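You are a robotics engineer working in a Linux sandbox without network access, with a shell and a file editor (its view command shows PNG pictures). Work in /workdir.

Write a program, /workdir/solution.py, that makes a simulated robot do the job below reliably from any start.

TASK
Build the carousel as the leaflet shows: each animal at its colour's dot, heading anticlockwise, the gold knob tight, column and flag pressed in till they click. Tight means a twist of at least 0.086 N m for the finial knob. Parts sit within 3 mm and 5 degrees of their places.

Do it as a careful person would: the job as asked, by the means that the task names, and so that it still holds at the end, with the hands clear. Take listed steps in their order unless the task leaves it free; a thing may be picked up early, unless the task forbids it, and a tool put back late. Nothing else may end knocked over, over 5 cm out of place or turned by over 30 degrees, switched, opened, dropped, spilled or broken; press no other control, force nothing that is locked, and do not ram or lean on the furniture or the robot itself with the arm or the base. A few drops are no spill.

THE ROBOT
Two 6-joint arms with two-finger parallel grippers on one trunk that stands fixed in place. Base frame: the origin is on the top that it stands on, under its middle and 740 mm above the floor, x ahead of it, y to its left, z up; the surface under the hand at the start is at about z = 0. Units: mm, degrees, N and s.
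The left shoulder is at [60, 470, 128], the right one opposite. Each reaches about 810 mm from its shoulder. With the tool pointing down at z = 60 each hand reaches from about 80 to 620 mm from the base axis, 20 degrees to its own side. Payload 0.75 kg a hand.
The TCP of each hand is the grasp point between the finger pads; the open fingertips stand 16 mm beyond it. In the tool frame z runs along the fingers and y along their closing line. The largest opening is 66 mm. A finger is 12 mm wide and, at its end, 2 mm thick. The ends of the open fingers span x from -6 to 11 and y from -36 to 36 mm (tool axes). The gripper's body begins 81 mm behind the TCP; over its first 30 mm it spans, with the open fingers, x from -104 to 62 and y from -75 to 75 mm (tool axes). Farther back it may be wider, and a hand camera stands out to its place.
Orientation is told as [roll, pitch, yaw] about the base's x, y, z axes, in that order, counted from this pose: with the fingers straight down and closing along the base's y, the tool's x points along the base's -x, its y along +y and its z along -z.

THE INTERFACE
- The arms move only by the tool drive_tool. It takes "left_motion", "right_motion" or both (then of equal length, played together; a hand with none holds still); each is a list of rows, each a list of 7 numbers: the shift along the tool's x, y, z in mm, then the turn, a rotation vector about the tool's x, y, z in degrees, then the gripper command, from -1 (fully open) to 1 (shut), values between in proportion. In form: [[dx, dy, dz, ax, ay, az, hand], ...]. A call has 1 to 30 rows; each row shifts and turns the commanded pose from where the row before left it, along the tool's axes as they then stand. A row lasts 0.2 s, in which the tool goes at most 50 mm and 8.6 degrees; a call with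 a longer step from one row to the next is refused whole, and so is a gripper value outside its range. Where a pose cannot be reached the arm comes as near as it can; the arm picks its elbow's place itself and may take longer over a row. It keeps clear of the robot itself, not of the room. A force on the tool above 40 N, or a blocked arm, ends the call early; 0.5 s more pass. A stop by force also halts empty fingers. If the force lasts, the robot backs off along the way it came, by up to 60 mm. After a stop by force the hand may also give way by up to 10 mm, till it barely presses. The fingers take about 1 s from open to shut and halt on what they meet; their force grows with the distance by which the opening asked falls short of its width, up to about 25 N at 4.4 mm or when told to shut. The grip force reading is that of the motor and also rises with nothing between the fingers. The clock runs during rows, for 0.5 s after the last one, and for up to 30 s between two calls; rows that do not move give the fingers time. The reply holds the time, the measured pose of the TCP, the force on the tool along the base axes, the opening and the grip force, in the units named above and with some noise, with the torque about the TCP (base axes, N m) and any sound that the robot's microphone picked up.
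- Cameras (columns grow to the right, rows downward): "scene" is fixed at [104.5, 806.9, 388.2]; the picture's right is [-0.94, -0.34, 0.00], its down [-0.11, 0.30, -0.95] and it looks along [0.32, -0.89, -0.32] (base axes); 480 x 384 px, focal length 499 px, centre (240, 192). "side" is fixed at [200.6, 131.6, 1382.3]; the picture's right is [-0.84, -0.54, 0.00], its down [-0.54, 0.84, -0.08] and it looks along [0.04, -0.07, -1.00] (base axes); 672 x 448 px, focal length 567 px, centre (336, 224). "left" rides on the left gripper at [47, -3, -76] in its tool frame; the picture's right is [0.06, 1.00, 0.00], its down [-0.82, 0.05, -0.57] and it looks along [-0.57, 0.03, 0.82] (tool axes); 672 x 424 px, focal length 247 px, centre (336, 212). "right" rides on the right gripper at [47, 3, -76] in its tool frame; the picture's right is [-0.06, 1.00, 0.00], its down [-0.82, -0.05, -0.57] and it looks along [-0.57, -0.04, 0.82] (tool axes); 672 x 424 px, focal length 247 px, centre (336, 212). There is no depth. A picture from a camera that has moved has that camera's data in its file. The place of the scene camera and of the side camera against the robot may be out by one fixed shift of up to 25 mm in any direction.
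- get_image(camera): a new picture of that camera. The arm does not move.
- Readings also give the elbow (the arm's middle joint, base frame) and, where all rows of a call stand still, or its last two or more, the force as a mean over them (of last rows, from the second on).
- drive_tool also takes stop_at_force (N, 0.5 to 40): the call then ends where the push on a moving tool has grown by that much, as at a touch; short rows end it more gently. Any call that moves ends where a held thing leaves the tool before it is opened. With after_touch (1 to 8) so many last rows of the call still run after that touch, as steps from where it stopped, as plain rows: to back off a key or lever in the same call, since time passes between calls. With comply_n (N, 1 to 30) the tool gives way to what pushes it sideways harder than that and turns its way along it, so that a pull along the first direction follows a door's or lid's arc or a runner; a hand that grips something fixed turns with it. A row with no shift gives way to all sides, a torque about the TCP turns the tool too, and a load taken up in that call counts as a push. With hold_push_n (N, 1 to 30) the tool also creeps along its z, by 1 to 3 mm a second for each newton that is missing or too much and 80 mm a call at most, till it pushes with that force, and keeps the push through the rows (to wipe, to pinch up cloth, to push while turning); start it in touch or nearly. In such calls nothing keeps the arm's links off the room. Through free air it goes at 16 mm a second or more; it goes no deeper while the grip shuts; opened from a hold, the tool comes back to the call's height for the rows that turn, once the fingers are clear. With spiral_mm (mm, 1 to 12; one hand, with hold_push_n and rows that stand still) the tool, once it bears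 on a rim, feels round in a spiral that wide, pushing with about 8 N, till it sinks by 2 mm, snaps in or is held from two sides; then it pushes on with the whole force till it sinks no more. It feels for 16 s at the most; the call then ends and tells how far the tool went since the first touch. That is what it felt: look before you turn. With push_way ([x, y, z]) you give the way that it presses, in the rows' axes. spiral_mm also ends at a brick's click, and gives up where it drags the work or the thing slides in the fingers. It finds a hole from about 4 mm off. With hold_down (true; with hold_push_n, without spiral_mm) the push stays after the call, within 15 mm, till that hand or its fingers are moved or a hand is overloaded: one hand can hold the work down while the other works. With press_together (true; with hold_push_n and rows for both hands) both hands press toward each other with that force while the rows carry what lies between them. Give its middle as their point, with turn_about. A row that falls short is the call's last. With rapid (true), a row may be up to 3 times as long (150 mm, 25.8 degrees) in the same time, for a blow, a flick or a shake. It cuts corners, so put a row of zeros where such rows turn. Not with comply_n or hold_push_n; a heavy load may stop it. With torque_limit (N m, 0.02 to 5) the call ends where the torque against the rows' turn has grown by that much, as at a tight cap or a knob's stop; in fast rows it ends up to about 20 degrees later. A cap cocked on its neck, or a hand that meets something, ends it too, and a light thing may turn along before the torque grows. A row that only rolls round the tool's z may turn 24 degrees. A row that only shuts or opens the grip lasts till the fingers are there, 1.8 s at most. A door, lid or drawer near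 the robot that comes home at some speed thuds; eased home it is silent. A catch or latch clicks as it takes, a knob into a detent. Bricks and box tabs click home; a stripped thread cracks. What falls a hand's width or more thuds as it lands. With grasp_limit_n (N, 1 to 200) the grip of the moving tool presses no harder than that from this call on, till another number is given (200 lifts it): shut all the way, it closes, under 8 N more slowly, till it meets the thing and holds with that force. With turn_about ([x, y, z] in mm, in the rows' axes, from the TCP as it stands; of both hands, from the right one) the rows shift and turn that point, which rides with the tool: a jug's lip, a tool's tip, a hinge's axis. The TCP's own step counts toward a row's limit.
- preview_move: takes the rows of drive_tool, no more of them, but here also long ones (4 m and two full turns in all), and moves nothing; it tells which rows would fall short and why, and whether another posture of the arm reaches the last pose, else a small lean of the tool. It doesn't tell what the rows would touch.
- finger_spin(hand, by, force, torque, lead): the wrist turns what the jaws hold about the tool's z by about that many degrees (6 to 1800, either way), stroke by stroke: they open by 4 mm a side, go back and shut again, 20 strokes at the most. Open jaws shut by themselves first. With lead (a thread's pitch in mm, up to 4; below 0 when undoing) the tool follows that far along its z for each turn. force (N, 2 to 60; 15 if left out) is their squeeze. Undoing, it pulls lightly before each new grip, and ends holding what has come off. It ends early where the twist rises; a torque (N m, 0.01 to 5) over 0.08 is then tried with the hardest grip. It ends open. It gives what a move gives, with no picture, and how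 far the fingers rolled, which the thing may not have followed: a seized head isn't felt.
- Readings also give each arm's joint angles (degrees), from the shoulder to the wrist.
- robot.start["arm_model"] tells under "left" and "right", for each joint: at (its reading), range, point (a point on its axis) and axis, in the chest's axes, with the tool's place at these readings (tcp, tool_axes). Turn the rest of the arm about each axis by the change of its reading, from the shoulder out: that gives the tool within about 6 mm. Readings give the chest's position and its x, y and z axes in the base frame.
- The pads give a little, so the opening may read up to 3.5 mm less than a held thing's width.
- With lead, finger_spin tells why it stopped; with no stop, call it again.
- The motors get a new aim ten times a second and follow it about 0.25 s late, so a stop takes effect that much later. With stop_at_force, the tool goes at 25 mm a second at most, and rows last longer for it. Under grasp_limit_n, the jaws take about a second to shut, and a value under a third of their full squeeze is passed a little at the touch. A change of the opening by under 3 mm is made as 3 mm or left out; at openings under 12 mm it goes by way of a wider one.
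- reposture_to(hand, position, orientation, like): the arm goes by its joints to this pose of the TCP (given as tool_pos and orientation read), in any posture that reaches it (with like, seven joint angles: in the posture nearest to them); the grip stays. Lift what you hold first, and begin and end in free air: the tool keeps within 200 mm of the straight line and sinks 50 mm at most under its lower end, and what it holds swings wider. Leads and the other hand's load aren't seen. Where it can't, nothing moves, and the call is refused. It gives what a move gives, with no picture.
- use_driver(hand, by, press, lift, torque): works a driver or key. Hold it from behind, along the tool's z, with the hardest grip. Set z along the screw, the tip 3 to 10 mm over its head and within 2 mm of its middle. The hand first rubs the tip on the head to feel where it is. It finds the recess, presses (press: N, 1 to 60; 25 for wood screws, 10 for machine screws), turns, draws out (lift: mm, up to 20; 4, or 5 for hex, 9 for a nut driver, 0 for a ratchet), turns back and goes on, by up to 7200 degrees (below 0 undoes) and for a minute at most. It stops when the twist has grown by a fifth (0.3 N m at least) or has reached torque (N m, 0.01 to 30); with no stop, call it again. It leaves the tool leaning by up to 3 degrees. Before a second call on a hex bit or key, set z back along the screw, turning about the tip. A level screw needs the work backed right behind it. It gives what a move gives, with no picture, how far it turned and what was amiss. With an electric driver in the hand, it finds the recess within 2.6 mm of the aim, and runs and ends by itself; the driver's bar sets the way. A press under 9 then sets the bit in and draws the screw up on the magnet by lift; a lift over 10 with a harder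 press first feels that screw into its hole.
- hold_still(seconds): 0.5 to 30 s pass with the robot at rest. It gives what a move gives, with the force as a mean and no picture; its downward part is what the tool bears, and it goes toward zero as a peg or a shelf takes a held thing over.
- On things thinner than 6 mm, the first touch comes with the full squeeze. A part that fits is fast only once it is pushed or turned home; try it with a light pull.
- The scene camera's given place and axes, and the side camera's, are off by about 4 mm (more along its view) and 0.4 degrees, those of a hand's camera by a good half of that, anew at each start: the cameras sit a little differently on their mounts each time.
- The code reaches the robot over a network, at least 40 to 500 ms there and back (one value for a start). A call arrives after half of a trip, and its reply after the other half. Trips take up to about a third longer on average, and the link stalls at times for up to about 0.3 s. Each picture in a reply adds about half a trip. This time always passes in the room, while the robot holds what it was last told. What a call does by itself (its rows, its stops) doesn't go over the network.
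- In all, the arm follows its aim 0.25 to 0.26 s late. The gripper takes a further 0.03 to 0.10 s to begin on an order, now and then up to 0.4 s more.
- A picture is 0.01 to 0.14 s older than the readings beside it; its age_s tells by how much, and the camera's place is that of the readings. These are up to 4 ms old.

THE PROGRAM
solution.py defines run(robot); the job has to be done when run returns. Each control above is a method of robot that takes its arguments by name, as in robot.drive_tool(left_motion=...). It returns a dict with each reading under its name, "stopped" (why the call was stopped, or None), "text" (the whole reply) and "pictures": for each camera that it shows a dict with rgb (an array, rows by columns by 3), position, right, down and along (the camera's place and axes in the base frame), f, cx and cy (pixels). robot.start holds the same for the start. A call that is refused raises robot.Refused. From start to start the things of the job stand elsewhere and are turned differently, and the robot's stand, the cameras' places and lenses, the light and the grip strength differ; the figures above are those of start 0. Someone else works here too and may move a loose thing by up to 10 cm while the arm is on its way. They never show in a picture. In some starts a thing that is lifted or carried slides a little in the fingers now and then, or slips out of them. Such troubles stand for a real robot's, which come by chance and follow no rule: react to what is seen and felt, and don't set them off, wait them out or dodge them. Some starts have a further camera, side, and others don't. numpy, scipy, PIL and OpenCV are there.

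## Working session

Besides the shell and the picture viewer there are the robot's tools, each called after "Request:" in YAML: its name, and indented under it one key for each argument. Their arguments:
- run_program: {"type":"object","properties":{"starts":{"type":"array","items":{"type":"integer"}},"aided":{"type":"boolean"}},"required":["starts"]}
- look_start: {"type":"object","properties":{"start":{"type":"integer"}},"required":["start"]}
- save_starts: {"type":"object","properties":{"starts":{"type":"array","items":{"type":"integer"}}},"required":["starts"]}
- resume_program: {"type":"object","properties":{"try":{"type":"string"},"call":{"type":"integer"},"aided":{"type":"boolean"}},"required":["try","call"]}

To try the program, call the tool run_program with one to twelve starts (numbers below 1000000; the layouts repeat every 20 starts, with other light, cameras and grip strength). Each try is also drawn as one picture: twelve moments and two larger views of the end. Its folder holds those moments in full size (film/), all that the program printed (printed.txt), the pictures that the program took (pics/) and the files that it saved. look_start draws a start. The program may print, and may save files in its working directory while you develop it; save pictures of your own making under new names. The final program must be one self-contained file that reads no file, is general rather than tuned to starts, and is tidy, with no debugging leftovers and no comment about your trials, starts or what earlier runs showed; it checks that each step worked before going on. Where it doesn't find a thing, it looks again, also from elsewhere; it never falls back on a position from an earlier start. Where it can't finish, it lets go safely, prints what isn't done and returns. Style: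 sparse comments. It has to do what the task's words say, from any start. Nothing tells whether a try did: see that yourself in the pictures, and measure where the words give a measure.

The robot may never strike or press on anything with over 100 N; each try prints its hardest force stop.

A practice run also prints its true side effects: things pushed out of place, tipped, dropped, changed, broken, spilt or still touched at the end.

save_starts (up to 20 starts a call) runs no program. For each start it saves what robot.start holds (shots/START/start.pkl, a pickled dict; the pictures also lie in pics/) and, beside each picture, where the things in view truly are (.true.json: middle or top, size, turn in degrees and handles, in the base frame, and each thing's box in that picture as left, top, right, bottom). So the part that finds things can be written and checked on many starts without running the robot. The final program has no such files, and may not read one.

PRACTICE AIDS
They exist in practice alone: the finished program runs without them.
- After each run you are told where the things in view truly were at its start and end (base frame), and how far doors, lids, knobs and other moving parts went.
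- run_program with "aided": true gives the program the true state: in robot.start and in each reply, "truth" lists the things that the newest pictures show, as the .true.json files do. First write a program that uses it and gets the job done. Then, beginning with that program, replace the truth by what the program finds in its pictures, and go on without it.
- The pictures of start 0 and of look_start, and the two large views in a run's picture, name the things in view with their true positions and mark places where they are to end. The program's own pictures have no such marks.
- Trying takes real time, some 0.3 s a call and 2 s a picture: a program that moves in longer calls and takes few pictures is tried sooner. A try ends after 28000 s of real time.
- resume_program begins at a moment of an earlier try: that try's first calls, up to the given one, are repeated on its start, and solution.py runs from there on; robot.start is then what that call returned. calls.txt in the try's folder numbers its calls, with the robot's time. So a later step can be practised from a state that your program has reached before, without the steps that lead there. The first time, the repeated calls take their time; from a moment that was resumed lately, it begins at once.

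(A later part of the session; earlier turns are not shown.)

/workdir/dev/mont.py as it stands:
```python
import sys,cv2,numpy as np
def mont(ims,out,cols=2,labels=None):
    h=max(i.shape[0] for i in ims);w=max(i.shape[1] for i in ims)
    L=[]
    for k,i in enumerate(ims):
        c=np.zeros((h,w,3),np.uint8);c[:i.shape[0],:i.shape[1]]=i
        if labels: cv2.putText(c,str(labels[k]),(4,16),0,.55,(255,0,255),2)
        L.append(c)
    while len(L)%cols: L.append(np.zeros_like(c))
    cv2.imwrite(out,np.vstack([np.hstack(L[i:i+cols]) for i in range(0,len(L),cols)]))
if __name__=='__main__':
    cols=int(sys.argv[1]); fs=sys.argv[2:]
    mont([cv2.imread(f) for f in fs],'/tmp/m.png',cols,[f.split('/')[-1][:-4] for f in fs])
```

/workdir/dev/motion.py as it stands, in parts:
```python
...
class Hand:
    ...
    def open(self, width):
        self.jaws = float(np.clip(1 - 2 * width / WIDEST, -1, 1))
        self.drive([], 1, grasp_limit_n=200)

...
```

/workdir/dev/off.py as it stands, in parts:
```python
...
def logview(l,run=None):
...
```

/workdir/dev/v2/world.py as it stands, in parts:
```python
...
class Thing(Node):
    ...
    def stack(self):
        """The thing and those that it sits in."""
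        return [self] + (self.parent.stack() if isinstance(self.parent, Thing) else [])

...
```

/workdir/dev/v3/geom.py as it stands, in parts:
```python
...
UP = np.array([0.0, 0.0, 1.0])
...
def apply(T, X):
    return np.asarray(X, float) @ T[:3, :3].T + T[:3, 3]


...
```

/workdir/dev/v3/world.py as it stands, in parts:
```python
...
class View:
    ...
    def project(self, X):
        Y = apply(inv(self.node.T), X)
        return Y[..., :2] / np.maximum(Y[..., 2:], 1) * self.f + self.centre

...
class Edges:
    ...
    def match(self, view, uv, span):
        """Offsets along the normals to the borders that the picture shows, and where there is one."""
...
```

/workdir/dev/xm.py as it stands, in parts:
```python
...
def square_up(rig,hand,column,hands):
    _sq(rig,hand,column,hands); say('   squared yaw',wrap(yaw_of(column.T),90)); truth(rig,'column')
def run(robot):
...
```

Request:
run_program:
  starts: [106,112,117,111,108,113]
  aided: true

```text
start 106: the program ran to its end; ended at 1672 s after 1268 calls; force stops 0; side effects: none; picture: runs/018_start106/film.png
truly, at the start (base frame, mm): carousel plinth middle [294.0, 52.0, 20.0], turned 73.0 degrees; wooden elephant middle [242.0, 361.0, 37.0], turned -90.0 degrees; wooden tiger middle [242.0, 255.0, 37.0], turned -90.0 degrees; wooden turtle middle [307.0, 362.0, 33.0], turned -90.0 degrees; wooden tapir middle [307.0, 251.0, 36.0], turned -90.0 degrees; striped pole middle [392.0, 394.0, 63.0], turned 180.0 degrees; striped pole middle [392.0, 338.0, 63.0], turned 180.0 degrees; striped pole middle [392.0, 282.0, 63.0], turned 180.0 degrees; striped pole middle [392.0, 226.0, 63.0], turned 180.0 degrees; carousel canopy middle [356.0, -270.0, 24.0], turned -170.0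 degrees; centre column middle [240.0, -170.0, 82.0], turned -90.0 degrees; finial knob middle [222.0, -250.0, 16.0], turned 180.0 degrees; pennant flag middle [232.0, -334.0, 28.0], turned -90.0 degrees; carousel leaflet middle [578.0, -22.0, 133.0], turned -91.0 degrees; carousel parts tray middle [322.0, -250.0, 10.0], turned -90.0 degrees; carousel parts tray middle [322.0, 310.0, 13.0], turned -90.0 degrees
truly, at the end (base frame, mm): carousel plinth middle [304.0, 41.0, 20.0], turned 71.0 degrees; wooden elephant middle [242.0, 361.0, 37.0], turned -90.0 degrees; wooden tiger middle [322.0, 93.0, 55.0], turned 161.0 degrees; wooden turtle middle [307.0, 362.0, 33.0], turned -90.0 degrees; wooden tapir middle [289.0, -12.0, 54.0], turned -19.0 degrees; striped pole middle [392.0, 394.0, 63.0], turned 180.0 degrees; striped pole middle [392.0, 338.0, 63.0], turned 180.0 degrees; striped pole middle [392.0, 282.0, 63.0], turned 180.0 degrees; striped pole middle [392.0, 226.0, 63.0], turned 180.0 degrees; carousel canopy middle [356.0, -270.0, 24.0], turned -170.0 degrees; centre column middle [304.0, 41.0, 100.0], turned -109.0 degrees; finial knob middle [222.0, -250.0, 16.0], turned 180.0 degrees; pennant flag middle [232.0, -334.0, 28.0], turned -90.0 degrees; carousel leaflet middle [578.0, -22.0, 133.0], turned -91.0 degrees; carousel parts tray middle [322.0, 310.0, 13.0], turned -90.0 degrees; carousel parts tray middle [322.0, -250.0, 10.0], turned -90.0 degrees

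start 112: the program ran to its end; ended at 686 s after 493 calls; force stops 0; side effects: mgr tapir is still touched; picture: runs/018_start112/film.png
truly, at the start (base frame, mm): carousel plinth middle [318.0, 13.0, 20.0], turned 178.0 degrees; wooden elephant middle [264.0, 357.0, 37.0], turned -94.0 degrees; wooden tiger middle [257.0, 251.0, 37.0], turned -94.0 degrees; wooden turtle middle [329.0, 354.0, 33.0], turned -94.0 degrees; wooden tapir middle [322.0, 243.0, 36.0], turned -94.0 degrees; striped pole middle [415.0, 380.0, 63.0], turned 176.0 degrees; striped pole middle [412.0, 324.0, 63.0], turned 176.0 degrees; striped pole middle [408.0, 269.0, 63.0], turned 176.0 degrees; striped pole middle [405.0, 213.0, 63.0], turned 176.0 degrees; carousel canopy middle [347.0, -259.0, 24.0], turned -159.0 degrees; centre column middle [213.0, -183.0, 82.0], turned -79.0 degrees; finial knob middle [211.0, -265.0, 16.0], turned -169.0 degrees; pennant flag middle [237.0, -345.0, 28.0], turned -79.0 degrees; carousel parts tray middle [309.0, -246.0, 10.0], turned -79.0 degrees; carousel parts tray middle [340.0, 301.0, 13.0], turned -94.0 degrees; carousel leaflet middle [597.0, 30.0, 133.0], turned -90.0 degrees
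truly, at the end (base frame, mm): carousel plinth middle [322.0, 0.0, 20.0], turned 176.0 degrees; wooden elephant middle [264.0, 356.0, 37.0], turned -94.0 degrees; wooden tiger middle [257.0, 251.0, 37.0], turned -94.0 degrees; wooden turtle middle [329.0, 354.0, 33.0], turned -94.0 degrees; wooden tapir middle [128.0, 110.0, 67.0], turned -89.0 degrees; striped pole middle [415.0, 380.0, 63.0], turned 176.0 degrees; striped pole middle [412.0, 324.0, 63.0], turned 176.0 degrees; striped pole middle [408.0, 269.0, 63.0], turned 176.0 degrees; striped pole middle [405.0, 213.0, 63.0], turned 176.0 degrees; carousel canopy middle [347.0, -259.0, 24.0], turned -159.0 degrees; centre column middle [322.0, 0.0, 100.0], turned -95.0 degrees; finial knob middle [211.0, -265.0, 16.0], turned -169.0 degrees; pennant flag middle [237.0, -345.0, 28.0], turned -79.0 degrees; carousel parts tray middle [309.0, -246.0, 10.0], turned -79.0 degrees; carousel parts tray middle [340.0, 301.0, 13.0], turned -94.0 degrees

start 117: the program ran to its end; ended at 1745 s after 1468 calls; force stops 0; side effects: none; picture: runs/018_start117/film.png
truly, at the start (base frame, mm): carousel plinth middle [352.0, -12.0, 20.0], turned 29.0 degrees; wooden elephant middle [253.0, 308.0, 37.0], turned -90.0 degrees; wooden tiger middle [253.0, 202.0, 37.0], turned -90.0 degrees; wooden turtle middle [318.0, 310.0, 33.0], turned -90.0 degrees; wooden tapir middle [318.0, 198.0, 36.0], turned -90.0 degrees; striped pole middle [403.0, 341.0, 63.0], turned 180.0 degrees; striped pole middle [403.0, 285.0, 63.0], turned 180.0 degrees; striped pole middle [403.0, 229.0, 63.0], turned 180.0 degrees; striped pole middle [403.0, 173.0, 63.0], turned 180.0 degrees; carousel canopy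 middle [351.0, -327.0, 24.0], turned -176.0 degrees; centre column middle [247.0, -215.0, 82.0], turned -96.0 degrees; finial knob middle [220.0, -292.0, 16.0], turned 174.0 degrees; pennant flag middle [221.0, -377.0, 28.0], turned -96.0 degrees; carousel parts tray middle [333.0, 257.0, 13.0], turned -90.0 degrees; carousel parts tray middle [320.0, -304.0, 10.0], turned -96.0 degrees; carousel leaflet middle [597.0, -20.0, 133.0], turned -90.0 degrees
truly, at the end (base frame, mm): carousel plinth middle [341.0, 7.0, 20.0], turned 19.0 degrees; wooden elephant middle [253.0, 308.0, 37.0], turned -90.0 degrees; wooden tiger middle [393.0, 24.0, 55.0], turned 109.0 degrees; wooden turtle middle [318.0, 310.0, 33.0], turned -90.0 degrees; wooden tapir middle [291.0, -14.0, 54.0], turned -72.0 degrees; striped pole middle [403.0, 341.0, 63.0], turned 180.0 degrees; striped pole middle [403.0, 285.0, 63.0], turned 180.0 degrees; striped pole middle [403.0, 229.0, 63.0], turned 180.0 degrees; striped pole middle [403.0, 173.0, 63.0], turned 180.0 degrees; carousel canopy middle [351.0, -327.0, 24.0], turned -176.0 degrees; centre column middle [341.0, 7.0, 100.0], turned -71.0 degrees; finial knob middle [220.0, -292.0, 16.0], turned 174.0 degrees; pennant flag middle [221.0, -377.0, 28.0], turned -96.0 degrees; carousel parts tray middle [320.0, -304.0, 10.0], turned -96.0 degrees; carousel parts tray middle [333.0, 257.0, 13.0], turned -90.0 degrees; carousel leaflet middle [597.0, -20.0, 133.0], turned -90.0 degrees

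start 111: the program ran to its end; ended at 1340 s after 889 calls; force stops 0; side effects: mgr elephant is still touched; picture: runs/018_start111/film.png
truly, at the start (base frame, mm): carousel plinth middle [200.0, 91.0, 20.0], turned -99.0 degrees; wooden elephant middle [211.0, 400.0, 37.0], turned -91.0 degrees; wooden tiger middle [209.0, 294.0, 37.0], turned -91.0 degrees; wooden turtle middle [276.0, 400.0, 33.0], turned -91.0 degrees; wooden tapir middle [273.0, 289.0, 36.0], turned -91.0 degrees; striped pole middle [361.0, 430.0, 63.0], turned 179.0 degrees; striped pole middle [360.0, 374.0, 63.0], turned 179.0 degrees; striped pole middle [359.0, 318.0, 63.0], turned 179.0 degrees; striped pole middle [358.0, 262.0, 63.0], turned 179.0 degrees; carousel canopy middle [284.0, -224.0, 24.0], turned -170.0 degrees; centre column middle [168.0, -124.0, 82.0], turned -90.0 degrees; finial knob middle [150.0, -204.0, 16.0], turned -180.0 degrees; pennant flag middle [161.0, -288.0, 28.0], turned -90.0 degrees; carousel parts tray middle [250.0, -204.0, 10.0], turned -90.0 degrees; carousel parts tray middle [290.0, 348.0, 13.0], turned -91.0 degrees; carousel leaflet middle [547.0, 80.0, 133.0], turned -90.0 degrees
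truly, at the end (base frame, mm): carousel plinth middle [203.0, 92.0, 20.0], turned -104.0 degrees; wooden elephant middle [339.0, 8.0, 56.0], turned -119.0 degrees; wooden tiger middle [209.0, 294.0, 37.0], turned -91.0 degrees; wooden turtle middle [256.0, 81.0, 51.0], turned 75.0 degrees; wooden tapir middle [274.0, 289.0, 36.0], turned -91.0 degrees; striped pole middle [362.0, 430.0, 63.0], turned 179.0 degrees; striped pole middle [360.0, 374.0, 63.0], turned 179.0 degrees; striped pole middle [359.0, 318.0, 63.0], turned 179.0 degrees; striped pole middle [358.0, 262.0, 63.0], turned 179.0 degrees; carousel canopy middle [284.0, -224.0, 24.0], turned -170.0 degrees; centre column middle [203.0, 92.0, 100.0], turned -104.0 degrees; finial knob middle [150.0, -204.0, 16.0], turned -180.0 degrees; pennant flag middle [161.0, -288.0, 28.0], turned -90.0 degrees; carousel leaflet middle [547.0, 80.0, 133.0], turned -90.0 degrees; carousel parts tray middle [250.0, -204.0, 10.0], turned -90.0 degrees; carousel parts tray middle [290.0, 348.0, 13.0], turned -91.0 degrees

start 108: the program ran to its end; ended at 1541 s after 1148 calls; force stops 0; side effects: none; picture: runs/018_start108/film.png
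truly, at the start (base frame, mm): carousel plinth middle [353.0, 15.0, 20.0], turned 86.0 degrees; wooden elephant middle [254.0, 337.0, 37.0], turned -93.0 degrees; wooden tiger middle [248.0, 231.0, 37.0], turned -93.0 degrees; wooden turtle middle [319.0, 335.0, 33.0], turned -93.0 degrees; wooden tapir middle [313.0, 224.0, 36.0], turned -93.0 degrees; striped pole middle [405.0, 362.0, 63.0], turned 177.0 degrees; striped pole middle [402.0, 306.0, 63.0], turned 177.0 degrees; striped pole middle [399.0, 250.0, 63.0], turned 177.0 degrees; striped pole middle [396.0, 194.0, 63.0], turned 177.0 degrees; carousel canopy middle [347.0, -288.0, 24.0], turned -178.0 degrees; centre column middle [245.0, -174.0, 82.0], turned -98.0 degrees; finial knob middle [217.0, -250.0, 16.0], turned 172.0 degrees; pennant flag middle [216.0, -335.0, 28.0], turned -98.0 degrees; carousel parts tray middle [316.0, -264.0, 10.0], turned -98.0 degrees; carousel parts tray middle [331.0, 282.0, 13.0], turned -93.0 degrees; carousel leaflet middle [588.0, 31.0, 133.0], turned -88.0 degrees
truly, at the end (base frame, mm): carousel plinth middle [364.0, 12.0, 20.0], turned 86.0 degrees; wooden elephant middle [419.0, 12.0, 55.0], turned 86.0 degrees; wooden tiger middle [248.0, 231.0, 37.0], turned -93.0 degrees; wooden turtle middle [308.0, 13.0, 51.0], turned -94.0 degrees; wooden tapir middle [313.0, 224.0, 36.0], turned -93.0 degrees; striped pole middle [405.0, 362.0, 63.0], turned 177.0 degrees; striped pole middle [402.0, 306.0, 63.0], turned 177.0 degrees; striped pole middle [399.0, 250.0, 63.0], turned 177.0 degrees; striped pole middle [396.0, 194.0, 63.0], turned 177.0 degrees; carousel canopy middle [347.0, -288.0, 24.0], turned -178.0 degrees; centre column middle [364.0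, 12.0, 100.0], turned -94.0 degrees; finial knob middle [217.0, -250.0, 16.0], turned 172.0 degrees; pennant flag middle [216.0, -335.0, 28.0], turned -98.0 degrees; carousel parts tray middle [331.0, 282.0, 13.0], turned -93.0 degrees; carousel leaflet middle [588.0, 31.0, 133.0], turned -88.0 degrees; carousel parts tray middle [316.0, -264.0, 10.0], turned -98.0 degrees

start 113: the program ran to its end; ended at 605 s after 506 calls; force stops 0; side effects: mgr column is still touched; picture: runs/018_start113/film.png
truly, at the start (base frame, mm): carousel plinth middle [319.0, -36.0, 20.0], turned -175.0 degrees; wooden elephant middle [258.0, 288.0, 37.0], turned -89.0 degrees; wooden tiger middle [259.0, 182.0, 37.0], turned -89.0 degrees; wooden turtle middle [323.0, 290.0, 33.0], turned -89.0 degrees; wooden tapir middle [324.0, 179.0, 36.0], turned -89.0 degrees; striped pole middle [407.0, 323.0, 63.0], turned -179.0 degrees; striped pole middle [408.0, 267.0, 63.0], turned -179.0 degrees; striped pole middle [409.0, 211.0, 63.0], turned -179.0 degrees; striped pole middle [409.0, 155.0, 63.0], turned -179.0 degrees; carousel canopy middle [360.0, -342.0, 24.0], turned -176.0 degrees; centre column middle [255.0, -231.0, 82.0], turned -96.0 degrees; finial knob middle [229.0, -308.0, 16.0], turned 174.0 degrees; pennant flag middle [231.0, -393.0, 28.0], turned -96.0 degrees; carousel parts tray middle [329.0, -318.0, 10.0], turned -96.0 degrees; carousel parts tray middle [338.0, 238.0, 13.0], turned -89.0 degrees; carousel leaflet middle [596.0, -50.0, 133.0], turned -89.0 degrees
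truly, at the end (base frame, mm): carousel plinth middle [319.0, -36.0, 20.0], turned -175.0 degrees; wooden elephant middle [258.0, 288.0, 37.0], turned -89.0 degrees; wooden tiger middle [259.0, 182.0, 37.0], turned -89.0 degrees; wooden turtle middle [323.0, 290.0, 33.0], turned -89.0 degrees; wooden tapir middle [324.0, 179.0, 36.0], turned -89.0 degrees; striped pole middle [407.0, 323.0, 63.0], turned -179.0 degrees; striped pole middle [408.0, 267.0, 63.0], turned -179.0 degrees; striped pole middle [409.0, 211.0, 63.0], turned -179.0 degrees; striped pole middle [409.0, 155.0, 63.0], turned -179.0 degrees; carousel canopy middle [360.0, -342.0, 24.0], turned -176.0 degrees; centre column middle [320.0, -36.0, 139.0], turned -54.0 degrees; finial knob middle [229.0, -308.0, 16.0], turned 174.0 degrees; pennant flag middle [231.0, -393.0, 28.0], turned -96.0 degrees; carousel parts tray middle [338.0, 238.0, 13.0], turned -89.0 degrees; carousel leaflet middle [596.0, -50.0, 133.0], turned -89.0 degrees; carousel parts tray middle [329.0, -318.0, 10.0], turned -96.0 degrees
```

```bash
cd /workdir/runs && python3 - <<'EOF'
import glob,re,collections
R=collections.defaultdict(list)
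for f in sorted(glob.glob('018_start*/out.txt')):
    for l in open(f):
        if l.startswith('LAB'):
            w=l.split(); k=('col ' if w[1]=='column' else 'ani ')+w[2]
            m=re.search(r'\[ *(\S+) +(\S+) *\] yaw (\S+) depth (\S+) (\S+) seen (\S+) swung (\S+) plinth (\S+)',l)
            R[k].append((f[9:12],)+(tuple(map(float,m.groups())) if m else ()))
for k in sorted(R):
    if 'direct' in k: print(k,len(R[k])); continue
    print(k,len(R[k]),'in',sum(r[6]>3.5 for r in R[k]))
    print('    '+' | '.join('%s %.1f,%.1f,%.1f d%.1f>%.1f s%.0f p%.1f'%(r[0][1:],*r[1:5],r[6],r[7],r[8]) for r in R[k]))
EOF
grep -h "TROUBLE\|CRASH" 018_start*/out.txt | uniq -c
```

```text
ani direct 40
ani s_cart 15 in 10
    06 1.8,-0.5,0.0 d-0.7>2.4 s8 p3.4 | 06 0.5,-1.0,-0.4 d-0.0>7.7 s1 p0.1 | 06 -2.1,0.0,0.8 d0.4>1.8 s6 p4.1 | 06 0.5,1.0,0.2 d0.1>0.4 s2 p0.3 | 08 -0.3,-1.1,0.8 d-0.7>11.0 s2 p0.4 | 08 -0.1,0.8,0.0 d1.6>8.3 s1 p0.1 | 08 0.7,0.9,1.0 d-0.5>-0.8 s1 p0.3 | 08 -0.9,0.4,-0.9 d0.3>8.1 s1 p1.3 | 11 1.9,-0.3,0.8 d0.2>5.6 s0 p1.5 | 11 0.3,-0.2,-0.6 d0.4>10.6 s1 p0.9 | 11 -1.9,0.9,-0.1 d-1.4>-1.1 s2 p0.1 | 12 0.6,1.0,0.7 d2.5>12.9 s2 p2.0 | 17 -0.7,0.1,0.9 d1.4>11.1 s0 p0.6 | 17 -0.9,0.0,-0.2 d1.1>5.8 s0 p0.6 | 17 1.7,-0.3,-0.7 d0.8>9.4 s1 p0.8
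ani s_joint 16 in 12
    06 0.1,0.6,-0.1 d0.5>6.2 s1 p1.1 | 06 1.6,0.3,-0.2 d-0.6>1.1 s4 p1.2 | 06 0.5,0.2,-0.8 d1.2>4.0 s1 p0.7 | 06 0.8,0.1,0.2 d0.9>6.6 s3 p0.4 | 08 -1.1,0.2,-0.6 d0.6>3.9 s1 p5.5 | 08 0.3,-2.6,0.8 d-0.7>-0.7 s1 p0.2 | 08 0.6,-0.9,0.5 d0.5>6.0 s0 p0.9 | 08 1.0,-0.5,0.7 d1.1>6.3 s0 p0.6 | 11 1.8,-0.2,0.8 d0.3>5.2 s0 p1.4 | 11 0.5,-0.6,0.2 d0.4>6.2 s0 p0.9 | 11 -0.1,0.4,-0.0 d-0.5>3.0 s1 p1.0 | 12 -1.3,-1.4,0.1 d1.8>1.7 s2 p0.0 | 17 -0.8,-1.3,-0.4 d0.4>6.8 s1 p1.1 | 17 -1.8,1.3,0.4 d1.3>8.1 s0 p1.4 | 17 -1.0,0.5,0.1 d-0.7>4.5 s1 p0.9 | 17 0.6,0.6,1.0 d-0.1>5.9 s1 p2.1
ani s_push 15 in 0
    06 2.1,-0.7,0.8 d-0.3>0.7 s1 p0.4 | 06 1.1,-1.1,-0.9 d-0.1>0.6 s1 p0.3 | 06 -1.5,1.6,0.9 d-0.7>-0.5 s2 p0.2 | 06 -0.9,1.2,1.0 d-0.2>-0.0 s2 p0.1 | 08 -1.4,-2.1,-0.8 d-0.8>-1.3 s1 p0.1 | 08 -1.1,0.4,0.2 d0.3>0.1 s1 p1.6 | 08 0.9,-0.7,0.7 d1.1>0.6 s1 p1.1 | 08 1.5,0.1,-0.1 d0.6>0.0 s1 p0.9 | 11 0.6,-0.3,-0.8 d0.7>0.1 s1 p1.2 | 11 -0.0,-0.1,0.8 d1.0>1.0 s0 p1.5 | 12 -2.8,0.0,-0.7 d1.4>2.0 s1 p0.1 | 17 -1.6,-0.3,-0.0 d0.8>0.8 s0 p1.8 | 17 -0.7,-0.2,-0.8 d1.2>1.2 s0 p1.1 | 17 2.9,0.3,-0.5 d0.1>0.9 s0 p0.5 | 17 1.9,-0.1,-0.5 d0.7>1.7 s0 p1.9
ani s_shift 15 in 8
    06 0.8,-1.1,-0.2 d0.3>9.4 s1 p0.5 | 06 0.4,-1.0,-0.9 d0.9>9.5 s0 p0.4 | 06 -0.4,1.3,-0.5 d-0.1>-0.5 s2 p0.3 | 06 -2.4,-0.2,0.7 d0.1>0.2 s0 p0.3 | 08 -1.7,-0.5,-0.1 d-0.1>-2.6 s0 p0.0 | 08 -1.6,-1.7,0.4 d-0.6>-1.0 s1 p0.1 | 08 0.7,1.5,0.7 d-0.4>-0.9 s1 p0.3 | 08 2.3,1.7,-0.3 d-0.1>-0.7 s1 p0.1 | 11 0.8,0.6,0.6 d0.1>10.6 s0 p0.4 | 11 2.3,-0.6,1.0 d0.5>15.2 s1 p1.2 | 11 -0.2,-0.9,0.3 d-0.6>6.6 s0 p0.5 | 12 0.7,-0.1,-0.0 d3.8>10.7 s1 p0.7 | 17 -0.9,-0.1,-0.0 d1.6>7.4 s1 p1.0 | 17 -0.6,-2.9,0.2 d0.1>-0.1 s1 p0.1 | 17 1.8,-0.1,-0.5 d1.0>8.4 s1 p0.2
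ani s_spiral 15 in 15
    06 0.4,0.3,0.1 d-0.0>16.7 s0 p1.1 | 06 1.2,-1.0,-0.2 d0.3>14.0 s1 p0.5 | 06 0.7,-1.2,-0.9 d1.0>17.0 s7 p0.9 | 06 -1.0,1.6,0.3 d0.1>16.9 s7 p4.9 | 08 -1.3,-0.2,0.1 d0.2>17.0 s2 p0.4 | 08 -1.3,-0.1,-0.3 d-0.1>17.3 s1 p0.4 | 08 1.0,1.5,0.6 d-0.1>16.9 s2 p0.4 | 08 0.9,-0.4,0.8 d1.1>17.1 s1 p1.4 | 11 0.1,1.3,-0.3 d-0.9>16.7 s2 p4.0 | 11 0.2,-0.1,-0.2 d0.7>17.2 s1 p0.6 | 11 -0.9,0.7,-0.7 d-1.1>4.1 s24 p5.3 | 12 -2.7,-0.2,0.8 d2.1>6.0 s21 p9.8 | 17 0.1,0.1,-1.0 d1.9>17.8 s2 p1.4 | 17 -1.9,-0.1,0.8 d0.7>18.2 s1 p2.2 | 17 1.6,2.1,0.8 d-0.5>18.1 s3 p4.8
col direct 8
col s_cart 12 in 4
    06 -0.2,0.2,2.6 d1.1>10.5 s1 p0.2 | 06 -0.6,0.6,3.7 d-0.7>-0.5 s1 p0.1 | 08 0.5,1.6,0.0 d0.0>-2.4 s1 p0.2 | 08 2.4,-0.1,-3.0 d1.2>-1.3 s1 p0.1 | 11 0.6,-2.2,-1.8 d0.2>0.9 s3 p0.3 | 11 2.4,-4.2,-0.9 d0.1>0.6 s4 p0.3 | 12 0.9,2.2,0.1 d0.2>-0.2 s2 p0.1 | 12 0.5,2.5,0.6 d-0.2>-0.1 s1 p0.1 | 13 1.6,1.7,-2.3 d0.8>6.5 s0 p0.1 | 13 1.0,0.1,2.3 d-0.4>-0.0 s1 p0.1 | 17 1.3,0.7,2.6 d1.8>8.8 s1 p0.2 | 17 2.2,1.5,1.6 d1.9>9.4 s1 p0.1
col s_joint 12 in 5
    06 0.1,0.1,-2.5 d1.0>4.9 s1 p0.1 | 06 1.1,1.9,3.9 d-0.4>-2.4 s2 p0.1 | 08 1.3,1.4,-1.7 d0.4>-0.4 s3 p0.2 | 08 -0.0,1.7,-1.6 d0.1>0.2 s2 p0.0 | 11 1.5,-1.5,3.6 d-0.4>6.3 s1 p0.1 | 11 -0.3,-0.7,2.8 d-0.4>4.7 s2 p0.0 | 12 -0.6,1.8,2.7 d0.0>1.7 s1 p0.2 | 12 -0.1,1.4,-2.0 d1.2>5.2 s1 p0.1 | 13 -0.1,-0.2,2.1 d1.3>5.4 s1 p0.2 | 13 0.8,-0.4,2.7 d-0.4>0.6 s3 p0.2 | 17 1.3,1.3,2.5 d0.4>0.3 s1 p0.2 | 17 0.0,0.7,-0.7 d0.4>0.6 s0 p0.2
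      1 TROUBLE the column does not go in
      1 TROUBLE the tiger does not go in
      1 TROUBLE the elephant slipped out
      1 TROUBLE the hand has no room to put the elephant in
      1 TROUBLE the hand has no room to put the tapir in
      2 TROUBLE the column does not go in
```

```bash
cd /workdir/dev && export OMP_NUM_THREADS=1 OPENBLAS_NUM_THREADS=1; for r in 017_start{106,108,109,111,112,113,114,117} 018_start{111,113}; do echo -n "$r "; grep -h -A1 "squared yaw" ../runs/$r/out.txt | tr '\n' ' ' | sed 's/squared yaw//g; s/TRUE column \[[^]]*\]//g; s/\([0-9]\.[0-9]\)[0-9]*/\1/g; s/  */ /g'; echo; done; python3 tru.py 018_start113 017_start108 017_start109 017_start111 | grep column | cut -c10-150
```

```text
017_start106  23.3 yaw -68.0 tilt 1 
017_start108  6.7 yaw -86.0 tilt 1 
017_start109  7.1 yaw -65.0 tilt 0 -- 19.8 yaw -68.0 tilt 0 
017_start111  31.7 yaw -59.0 tilt 2 
017_start112  22.6 yaw -67.0 tilt 1 
017_start113  15.9 yaw -69.0 tilt 0 
017_start114  15.3 yaw -73.0 tilt 0 
017_start117  21.2 yaw -73.0 tilt 1 
018_start111 
018_start113 
113 209 column BLOCKED dyaw true 11 bel 0.1 tilt 0 d true [  0.   0. 106.] bel [ -0.1  -0.9 106.3]    0.1 r -0.3 t -0.2 F 9.0
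113 224 column BLOCKED dyaw true 9 bel -1.3 tilt 0 d true [  0.   1. 107.] bel [ -0.1  -0.  106. ]   -0.9 r -0.4 t -0.1 F 6.6
113 247 column BLOCKED dyaw true 12 bel 2.9 tilt 0 d true [  0.   1. 107.] bel [ -0.4  -0.  106.1]   -0.4 r -0.5 t -0.2 F 11.6
113 261 column BLOCKED dyaw true 4 bel -4.0 tilt 1 d true [  0.   0. 107.] bel [ -0.3  -0.3 106.2]   -1.6 r -0.0 t -0.1 F 5.4
113 283 column BLOCKED dyaw true 13 bel 5.3 tilt 0 d true [  0.  -1. 105.] bel [ -0.2  -1.9 104.8]    0.5 r -0.3 t -0.6 F 8.4
113 298 column BLOCKED dyaw true 6 bel 0.1 tilt 0 d true [  0.   1. 109.] bel [ -0.3  -0.1 108.6]   -0.0 r -0.9 t  0.2 F 6.9
113 319 column BLOCKED dyaw true 6 bel 1.0 tilt 0 d true [  1.  -1. 105.] bel [  0.2  -1.2 105.1]    0.2 r -0.8 t  0.4 F 6.4
113 343 column BLOCKED dyaw true 4 bel 0.3 tilt 1 d true [  0.   1. 107.] bel [ -0.6   0.5 106.2]   -0.9 r -0.6 t  0.3 F 7.0
113 381 column BLOCKED dyaw true 12 bel 0.3 tilt 0 d true [  1.   1. 105.] bel [  0.1  -0.1 105.7]    0.7 r  0.1 t -0.1 F 8.7
113 394 column BLOCKED dyaw true 10 bel -1.8 tilt 1 d true [  0.   1. 106.] bel [ -0.2  -0.1 106.2]    0.6 r -0.8 t  0.1 F 7.4
113 410 column BLOCKED dyaw true 15 bel 2.7 tilt 1 d true [  0.   1. 103.] bel [ -0.   -0.6 103.8]    0.7 r  0.3 t  0.1 F 6.9
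113 423 column BLOCKED dyaw true 7 bel -5.0 tilt 1 d true [  0.   1. 106.] bel [ -0.3  -0.2 106.7]   -0.3 r -0.6 t  0.5 F 8.3
113 437 column BLOCKED dyaw true 17 bel 5.3 tilt 1 d true [  1.   0. 106.] bel [  0.5  -0.8 105.8]    0.6 r -0.2 t  0.1 F 6.2
113 455 column BLOCKED dyaw true 12 bel -0.2 tilt 1 d true [  1.   0. 104.] bel [  1.   -1.2 104.7]    0.3 r  0.1 t -0.2 F 8.6
113 468 column BLOCKED dyaw true 12 bel -0.4 tilt 1 d true [  0.   2. 106.] bel [ -0.8   0.9 106.1]    0.6 r -0.5 t  0.0 F 5.1
113 488 column BLOCKED dyaw true 13 bel -0.1 tilt 1 d true [ -1.   1. 105.] bel [ -1.2  -0.2 105.7]    0.8 r -0.0 t -0.4 F 8.0
108 64 column BLOCKED dyaw true -1 bel 1.0 tilt 0 d true [  1.   0. 106.] bel [  0.    0.1 105.8]   -1.6 r -0.4 t  0.1 F 5.8
108 86 column BLOCKED dyaw true -5 bel -2.7 tilt 0 d true [  1.   0. 105.] bel [  0.2  -0.1 105. ]   -0.9 r -1.0 t -0.2 F 5.3
108 109 column BLOCKED dyaw true 1 bel 2.6 tilt 0 d true [  1.   1. 107.] bel [  0.2   0.6 106.5]   -1.2 r -0.2 t  0.4 F 5.1
108 131 column BLOCKED dyaw true -7 bel -5.2 tilt 0 d true [  0.   1. 105.] bel [ -0.6   0.7 104.8]   -1.1 r -0.6 t  1.1 F 2.1
108 153 column BLOCKED dyaw true 4 bel 4.9 tilt 0 d true [  0.   0. 105.] bel [ -0.8  -0.3 104.9]   -0.5 r -0.5 t  0.3 F 5.3
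108 174 column BLOCKED dyaw true -1 bel -0.0 tilt 1 d true [  1.   1. 107.] bel [ -0.4   0.9 106.6]   -0.7 r -1.1 t  0.2 F 5.8
108 198 column BLOCKED dyaw true -1 bel -0.3 tilt 0 d true [  0.   2. 106.] bel [ -1.1   1.5 106.5]   -0.7 r -1.1 t  0.5 F 6.0
108 222 column in      dyaw true 0 bel 0.1 tilt 0 d true [  0.   1. 106.] bel [ -0.9   0.6 106.1] 
109 63 column BLOCKED dyaw true 16 bel 0.3 tilt 1 d true [ -1.   0. 102.] bel [ -0.3   0.1 102.2]    0.1 r  0.2 t -0.2 F 5.7
109 76 column BLOCKED dyaw true 12 bel -2.6 tilt 1 d true [  0.   0. 103.] bel [ -0.    0.3 103. ]   -0.2 r -0.4 t  0.3 F 5.2
109 95 column BLOCKED dyaw true 17 bel 3.1 tilt 0 d true [ -1.   0. 107.] bel [ -1.1   0.2 106.5]   -0.0 r -0.8 t  0.1 F 5.0
109 115 column BLOCKED dyaw true 9 bel -4.9 tilt 0 d true [  0.   2. 111.] bel [  0.5   1.5 110.6]   -0.0 r -0.6 t  0.0 F 6.4
109 136 column BLOCKED dyaw true 18 bel 4.5 tilt 0 d true [ -1.  -1. 101.] bel [ -0.1  -0.9 100.8]    0.1 r -1.5 t  0.3 F 9.6
109 151 column BLOCKED dyaw true 13 bel 0.0 tilt 1 d true [ -1.   2. 106.] bel [ -0.4   1.8 105.9]    0.0 r -0.7 t  0.0 F 6.7
109 173 column BLOCKED dyaw true 13 bel -0.1 tilt 0 d true [ -2.  -1. 104.] bel [ -1.6  -0.9 103.9]    0.0 r -0.7 t  0.7 F 6.5
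109 188 column BLOCKED dyaw true 13 bel 0.2 tilt 0 d true [ -1.   0. 109.] bel [ -0.4  -0.3 109.2]   -0.2 r -0.8 t  0.2 F 4.6
109 225 column in      dyaw true 0 bel -0.0 tilt 0 d true [ -2.   0. 107.] bel [ -0.9   0.2 106.7] 
111 71 column BLOCKED dyaw true -1 bel -0.3 tilt 1 d true [  1.   1. 104.] bel [  0.    1.7 104.5]    0.1 r -0.8 t  0.8 F 5.8
111 85 column BLOCKED dyaw true -6 bel -2.7 tilt 1 d true [  0.   0. 105.] bel [ -0.7   0.6 105.6]    0.1 r -0.6 t  0.7 F 5.3
111 105 column BLOCKED dyaw true 0 bel 2.1 tilt 2 d true [ -1.   0. 107.] bel [ -1.4   1.3 107. ]   -0.6 r -3.0 t  0.1 F 6.5
111 124 column BLOCKED dyaw true -8 bel -5.1 tilt 1 d true [  1.   1. 105.] bel [  0.2   1.8 105.5]   -0.1 r -2.7 t  0.0 F 8.3
111 140 column in      dyaw true 2 bel 4.6 tilt 1 d true [  1.   0. 104.] bel [ -0.1   1.1 105.1] 
```

```bash
cd /workdir/dev && export OMP_NUM_THREADS=1 OPENBLAS_NUM_THREADS=1; cat > pg.py <<'EOF'
from off import *
import re
ims=[];lab=[]
for run in sys.argv[1:]:
    run='../runs/'+run; L={l['n']:l for l in pickle.load(open(run+'/log.pkl','rb'))}; O=open(run+'/out.txt').read().splitlines(); k=0
    for i,o in enumerate(O):
        if o.startswith('   peg') and k<6:
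            k+=1; n=int([re.search(r'#(\d+)',x)[1] for x in O[:i] if 'see #' in x][-1]); l=L[n]; v=logview(l,run); T=l['things']['column']; half=30
            c=v.project(apply(T,UP*12)); g=np.stack(np.meshgrid(*[np.linspace(a-half,a+half,230) for a in c]),-1)
            ims.append(np.clip(cv2.remap(v.rgb,g.astype('f'),None,cv2.INTER_CUBIC),0,255).astype(np.uint8)[::-1,::-1,::-1].copy()); lab.append('%s %d %s'%(run[-3:],n,' '.join(o.split()[1:3])))
    while len(ims)%3: ims.append(ims[-1]*0); lab.append('')
mont(ims,'/tmp/m.png',6,lab)
EOF
python3 pg.py 017_start109 018_start113 017_start108 017_start111 017_start117 017_start114
```

```text
(no output)
```

View /tmp/m.png

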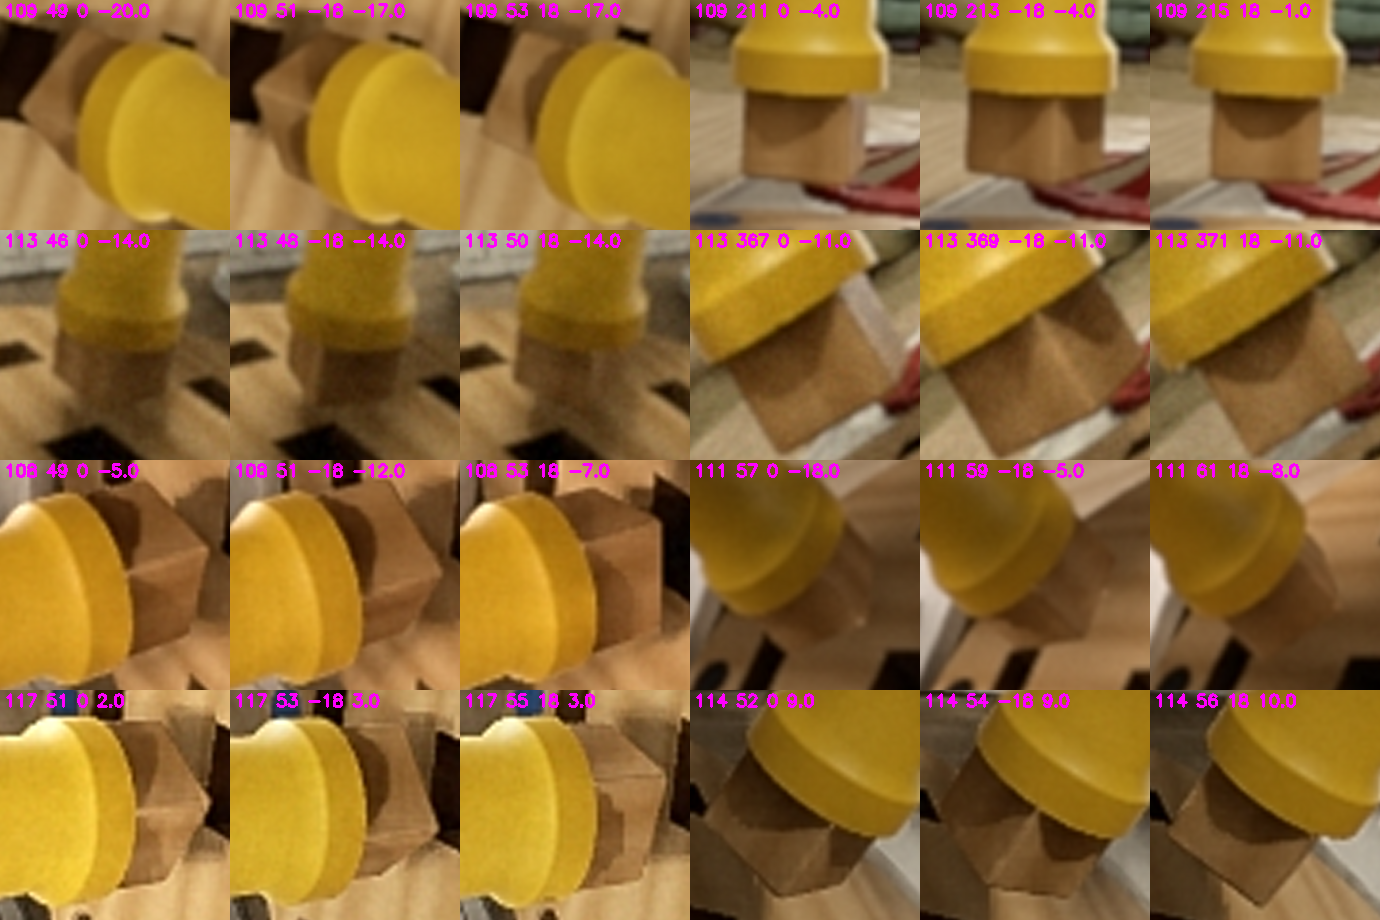

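```bash
cd /workdir/runs && for s in 114 117; do echo "=== $s"; sed -n '/^stance/,/done knob/p' 017_start$s/out.txt | grep -v "see #.*\(plinth\|canopy\|column\) True\|votes" | python3 -c "
import sys,re
o=[]
for l in sys.stdin:
    l=l.rstrip()
    if l.startswith('   . '): 
        if o and o[-1].startswith('   . '): o.pop()
    m=re.match(r'   (roll|nudge) (True |False )?(\S+) twist (\S+) \[(.*)\]',l)
    if m:
        t='%s%s:%s'%('n' if m[1]=='nudge' else '!' if m[2]=='False ' else '',m[3].split('.')[0],m[4][1:] if m[4][0]=='0' else m[4])
        if o[-1].startswith('   R'): o[-1]+=' '+t
        else: o.append('   R '+t)
        continue
    o.append(l[:125])
print('\n'.join(o[:75]))"; done
```

```text
=== 114
stance left 0.0
   .  -0.6 r -0.8 t  0.1 F 3.4
   opening 29.4
   R -114:.02 -94:-0.00 -74:.02 -54:.06 -34:.03 -14:.06 6:.02 26:.00 46:.01 66:.01 86:.03 106:.04 126:.04 135:.07
   TRUE knob [348.0, 38.0, 182.0] yaw 56.0 tilt 0
   TRUE plinth [348.0, 38.0, 20.0] yaw 151.0 tilt 0
   misfit [-0.22  0.03  0.08] [ 0.55 -0.28  0.  ]
   .  -2.5 r  0.1 t  0.4 F 3.8
   opening 27.3
   R -114:.02 -94:.04 -74:.03 -54:.02 -34:.01 -14:.03 6:.02 26:.05 46:.00 66:.04 86:.13 n87:-0.01 n88:.06 n88:.04 n90:.02 n91:.03 n92:.06 112:.09 132:.03
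   TRUE knob [347.0, 38.0, 180.0] yaw 150.0 tilt 0
   TRUE plinth [347.0, 38.0, 20.0] yaw 151.0 tilt 0
   misfit [-0.18  0.02 -1.2 ] [ 0.45 -0.07  0.  ]
   .  -0.4 r -0.2 t  0.3 F 2.8
   opening 27.6
   R -114:.03 -94:.03 -74:.02 -54:.01 -34:.02 -14:.05 6:.02 26:.09 46:.01 66:.04 86:.06 106:.02 126:.03 135:.07
   TRUE knob [347.0, 38.0, 179.0] yaw -122.0 tilt 0
   TRUE plinth [347.0, 38.0, 20.0] yaw 151.0 tilt 0
   misfit [-0.24  0.22 -2.58] [ 0.65 -0.36  0.  ]
   .   0.3 r  0.2 t -0.3 F 3.7
   opening 27.4
   R -113:.08 -94:.06 -74:.03 -54:.08 -33:.04 -14:.04 6:.09 26:.03 46:.08 66:.07 86:.05 106:.03 126:.05 135:.06
   TRUE knob [347.0, 38.0, 177.0] yaw -33.0 tilt 0
   TRUE plinth [347.0, 38.0, 20.0] yaw 151.0 tilt 0
   misfit [-0.08  0.24 -3.87] [ 0.63 -0.11  0.  ]
   .  -1.6 r -0.4 t -0.9 F 3.3
   opening 31.5
TROUBLE the knob is not between the fingers
     spot #921 knob True [348.73  39.77 176.66] yaw 0 tilt 0 [(57, 0.19), (52, 0.21), (11, 0.0), (7, 0.0), (50, 0.12), (11, 0
     see #923 l knob True 73 0.79 [-1.47  1.65  0.87] [ 0.23 -0.03 -5.4 ] chi 0
   misfit [ 0.35  0.32 -5.68] [0.18 0.09 0.  ]
stance left 0.0
   .   0.2 r -0.2 t -0.2 F 3.6
   opening 27.3
   R -114:.04
   #939 ['stopped in row 4 (left hand): the torque grew by the amount asked; the commanded pose is now the measured one']
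   R !-104:-0.02 n-104:.11 n-103:.18
   TRUE knob [347.0, 38.0, 177.0] yaw -61.0 tilt 0
   TRUE plinth [347.0, 38.0, 20.0] yaw 151.0 tilt 0
   misfit [ 0.04  0.14 -3.62] [ 1.29 -0.08  0.  ]
   misfit [-0.01  0.05 -4.47] [ 0.9  -0.74  0.  ]
== checkpoint 945 done knob t=1464 real 2108
=== 117
stance right 3.0
   .  -0.7 r -1.7 t -0.3 F 3.0
   opening 27.3
   R -114:.05 -94:.08 -74:.04 -54:.06 -34:.00 -14:.05 6:.08 25:.13 n26:.03 n27:.06 n29:.08 n29:.00 n31:.03 n32:.03 51:.20 n52:.07 n53:.03 n54:.03 n56:.04 n57:.09 n57:.06 78:.06 97:.05 118:.04 135:.03
   TRUE knob [352.0, -12.0, 182.0] yaw -99.0 tilt 0
   TRUE plinth [352.0, -12.0, 20.0] yaw 28.0 tilt 0
   misfit [-0.05  0.33  0.32] [-0.03 -0.1  -0.  ]
   .  -0.5 r -0.5 t -0.2 F 3.8
   opening 27.6
   R -114:.02 -94:.02 -74:-0.00 -54:.08 -34:.06 -14:.05 6:.09 26:.15 n26:.17
   TRUE knob [352.0, -12.0, 181.0] yaw 100.0 tilt 0
   TRUE plinth [352.0, -12.0, 20.0] yaw 28.0 tilt 0
   misfit [-0.    0.14 -1.47] [-0.15  0.31 -0.  ]
   misfit [ 0.02  0.02 -2.09] [ 0.34 -0.39  0.  ]
   .   0.2 r  0.1 t  0.1 F 3.4
   opening 29.4
   R -114:-0.00 -94:.02 -74:.07 -54:.07 -34:.08 -14:.07 6:.03 26:.03 46:.08
   #1513 ['stopped in row 4 (right hand): the torque grew by the amount asked; the commanded pose is now the measured one']
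   R !60:-0.09 n60:.02 n61:.02 n62:.01 n62:.12 n64:.03 n65:.06 85:.04 105:-0.01 125:.03 135:.04
   TRUE knob [352.0, -13.0, 179.0] yaw -168.0 tilt 0
   TRUE plinth [352.0, -13.0, 20.0] yaw 28.0 tilt 0
   misfit [ 0.05  0.12 -2.21] [ 0.32 -0.16  0.  ]
   .  -0.8 r -0.1 t  0.2 F 4.5
   opening 31.5
TROUBLE the knob is not between the fingers
     spot #1545 knob True [352.   -11.14 178.37] yaw -1 tilt 2 [(30, 0.23), (54, 0.19), (48, 0.12), (5, 0.0), (57, 0.16), (38
     see #1547 r knob True 73 0.68 [-1.04 -1.39  0.53] [-0.92  0.17 -4.19] chi 4
   misfit [ 0.77  0.24 -4.04] [ 0.33 -0.84  0.  ]
stance right 4.0
   .  -2.0 r  0.8 t -0.1 F 2.5
   opening 29.9
   #1565 ['stopped in row 4 (right hand): the torque grew by the amount asked; the commanded pose is now the measured one']
   R !-123:-0.07 n-123:.02 n-122:.05 n-121:.05 n-120:.09 n-119:.11 n-118:.05 -98:-0.03 -79:.06 -58:.06
   #1575 ['stopped in row 4 (right hand): the held thing left the tool; the commanded pose is now the measured one']
   R !-38:.03 n-37:.04 n-36:.01 n-35:.04 n-34:.04 n-33:.03 n-32:.01 -13:.08 8:.07 28:.01 48:.04 68:.03 88:.08 108:.04 128:.02 135:.01
   TRUE knob [351.0, 8.0, 179.0] yaw 115.0 tilt 0
   TRUE plinth [351.0, 8.0, 20.0] yaw 27.0 tilt 0
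   misfit [ 0.09  0.02 -2.23] [0.75 0.79 0.  ]
     see #1596 r canopy False 485 0.03 [0. 0. 0.] [0. 0. 0.] chi -1
     see #1596 r knob False 116 0.08 [0. 0. 0.] [0. 0. 0.] chi -1
TROUBLE the carousel is not where it was
     spot #1600 canopy True [337.78  13.67 145.29] yaw 25 tilt 0 [(416, 0.81), (410, 0.82), (357, 0.13), (223, 0.16), (333, 0
stance left 1.0
   .  -6.6 r -2.1 t  0.5 F 4.2
   opening 33.0
TROUBLE the knob is not between the fingers
     spot #1611 knob True [339.05  11.71 177.69] yaw -3 tilt 1 [(58, 0.24), (51, 0.18), (7, 0.0), (59, 0.14), (7, 0.0), (1, 0
     see #1613 l knob True 74 0.89 [-1.04  1.17  0.57] [ 0.07 -0.07  0.33] chi 0
   misfit [ 0.02  0.48 -4.7 ] [ 0.39 -0.36 -0.  ]
stance left 2.0
   .  -0.3 r  1.1 t  0.1 F 3.8
   opening 28.1
   R -117:.01 -97:.01
   #1629 ['stopped in row 4 (left hand): the torque grew by the amount asked; the commanded pose is now the measured one']
   R !-84:-0.08 n-83:-0.01 n-82:.03 n-81:-0.00 n-80:.03 n-80:.14 n-78:.00 -59:.00 -38:.01 -19:.04 1:.02 21:.03 42:.03 61:.09
   #1643 ['stopped in row 4 (left hand): the torque grew by the amount asked; the commanded pose is now the measured one']
   R !78:-0.07 n78:.08 n79:.10 n80:.09 n81:.12 n82:.13 n83:.13 n83:.18
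   TRUE knob [339.0, 13.0, 177.0] yaw 151.0 tilt 0
   TRUE plinth [339.0, 13.0, 20.0] yaw 28.0 tilt 0
   misfit [-0.36 -0.05 -2.59] [ 1.16 -0.33  0.  ]
   misfit [-0.06  0.02 -4.98] [-0.33  0.83  0.  ]
== checkpoint 1654 done knob t=2464 real 3871
```

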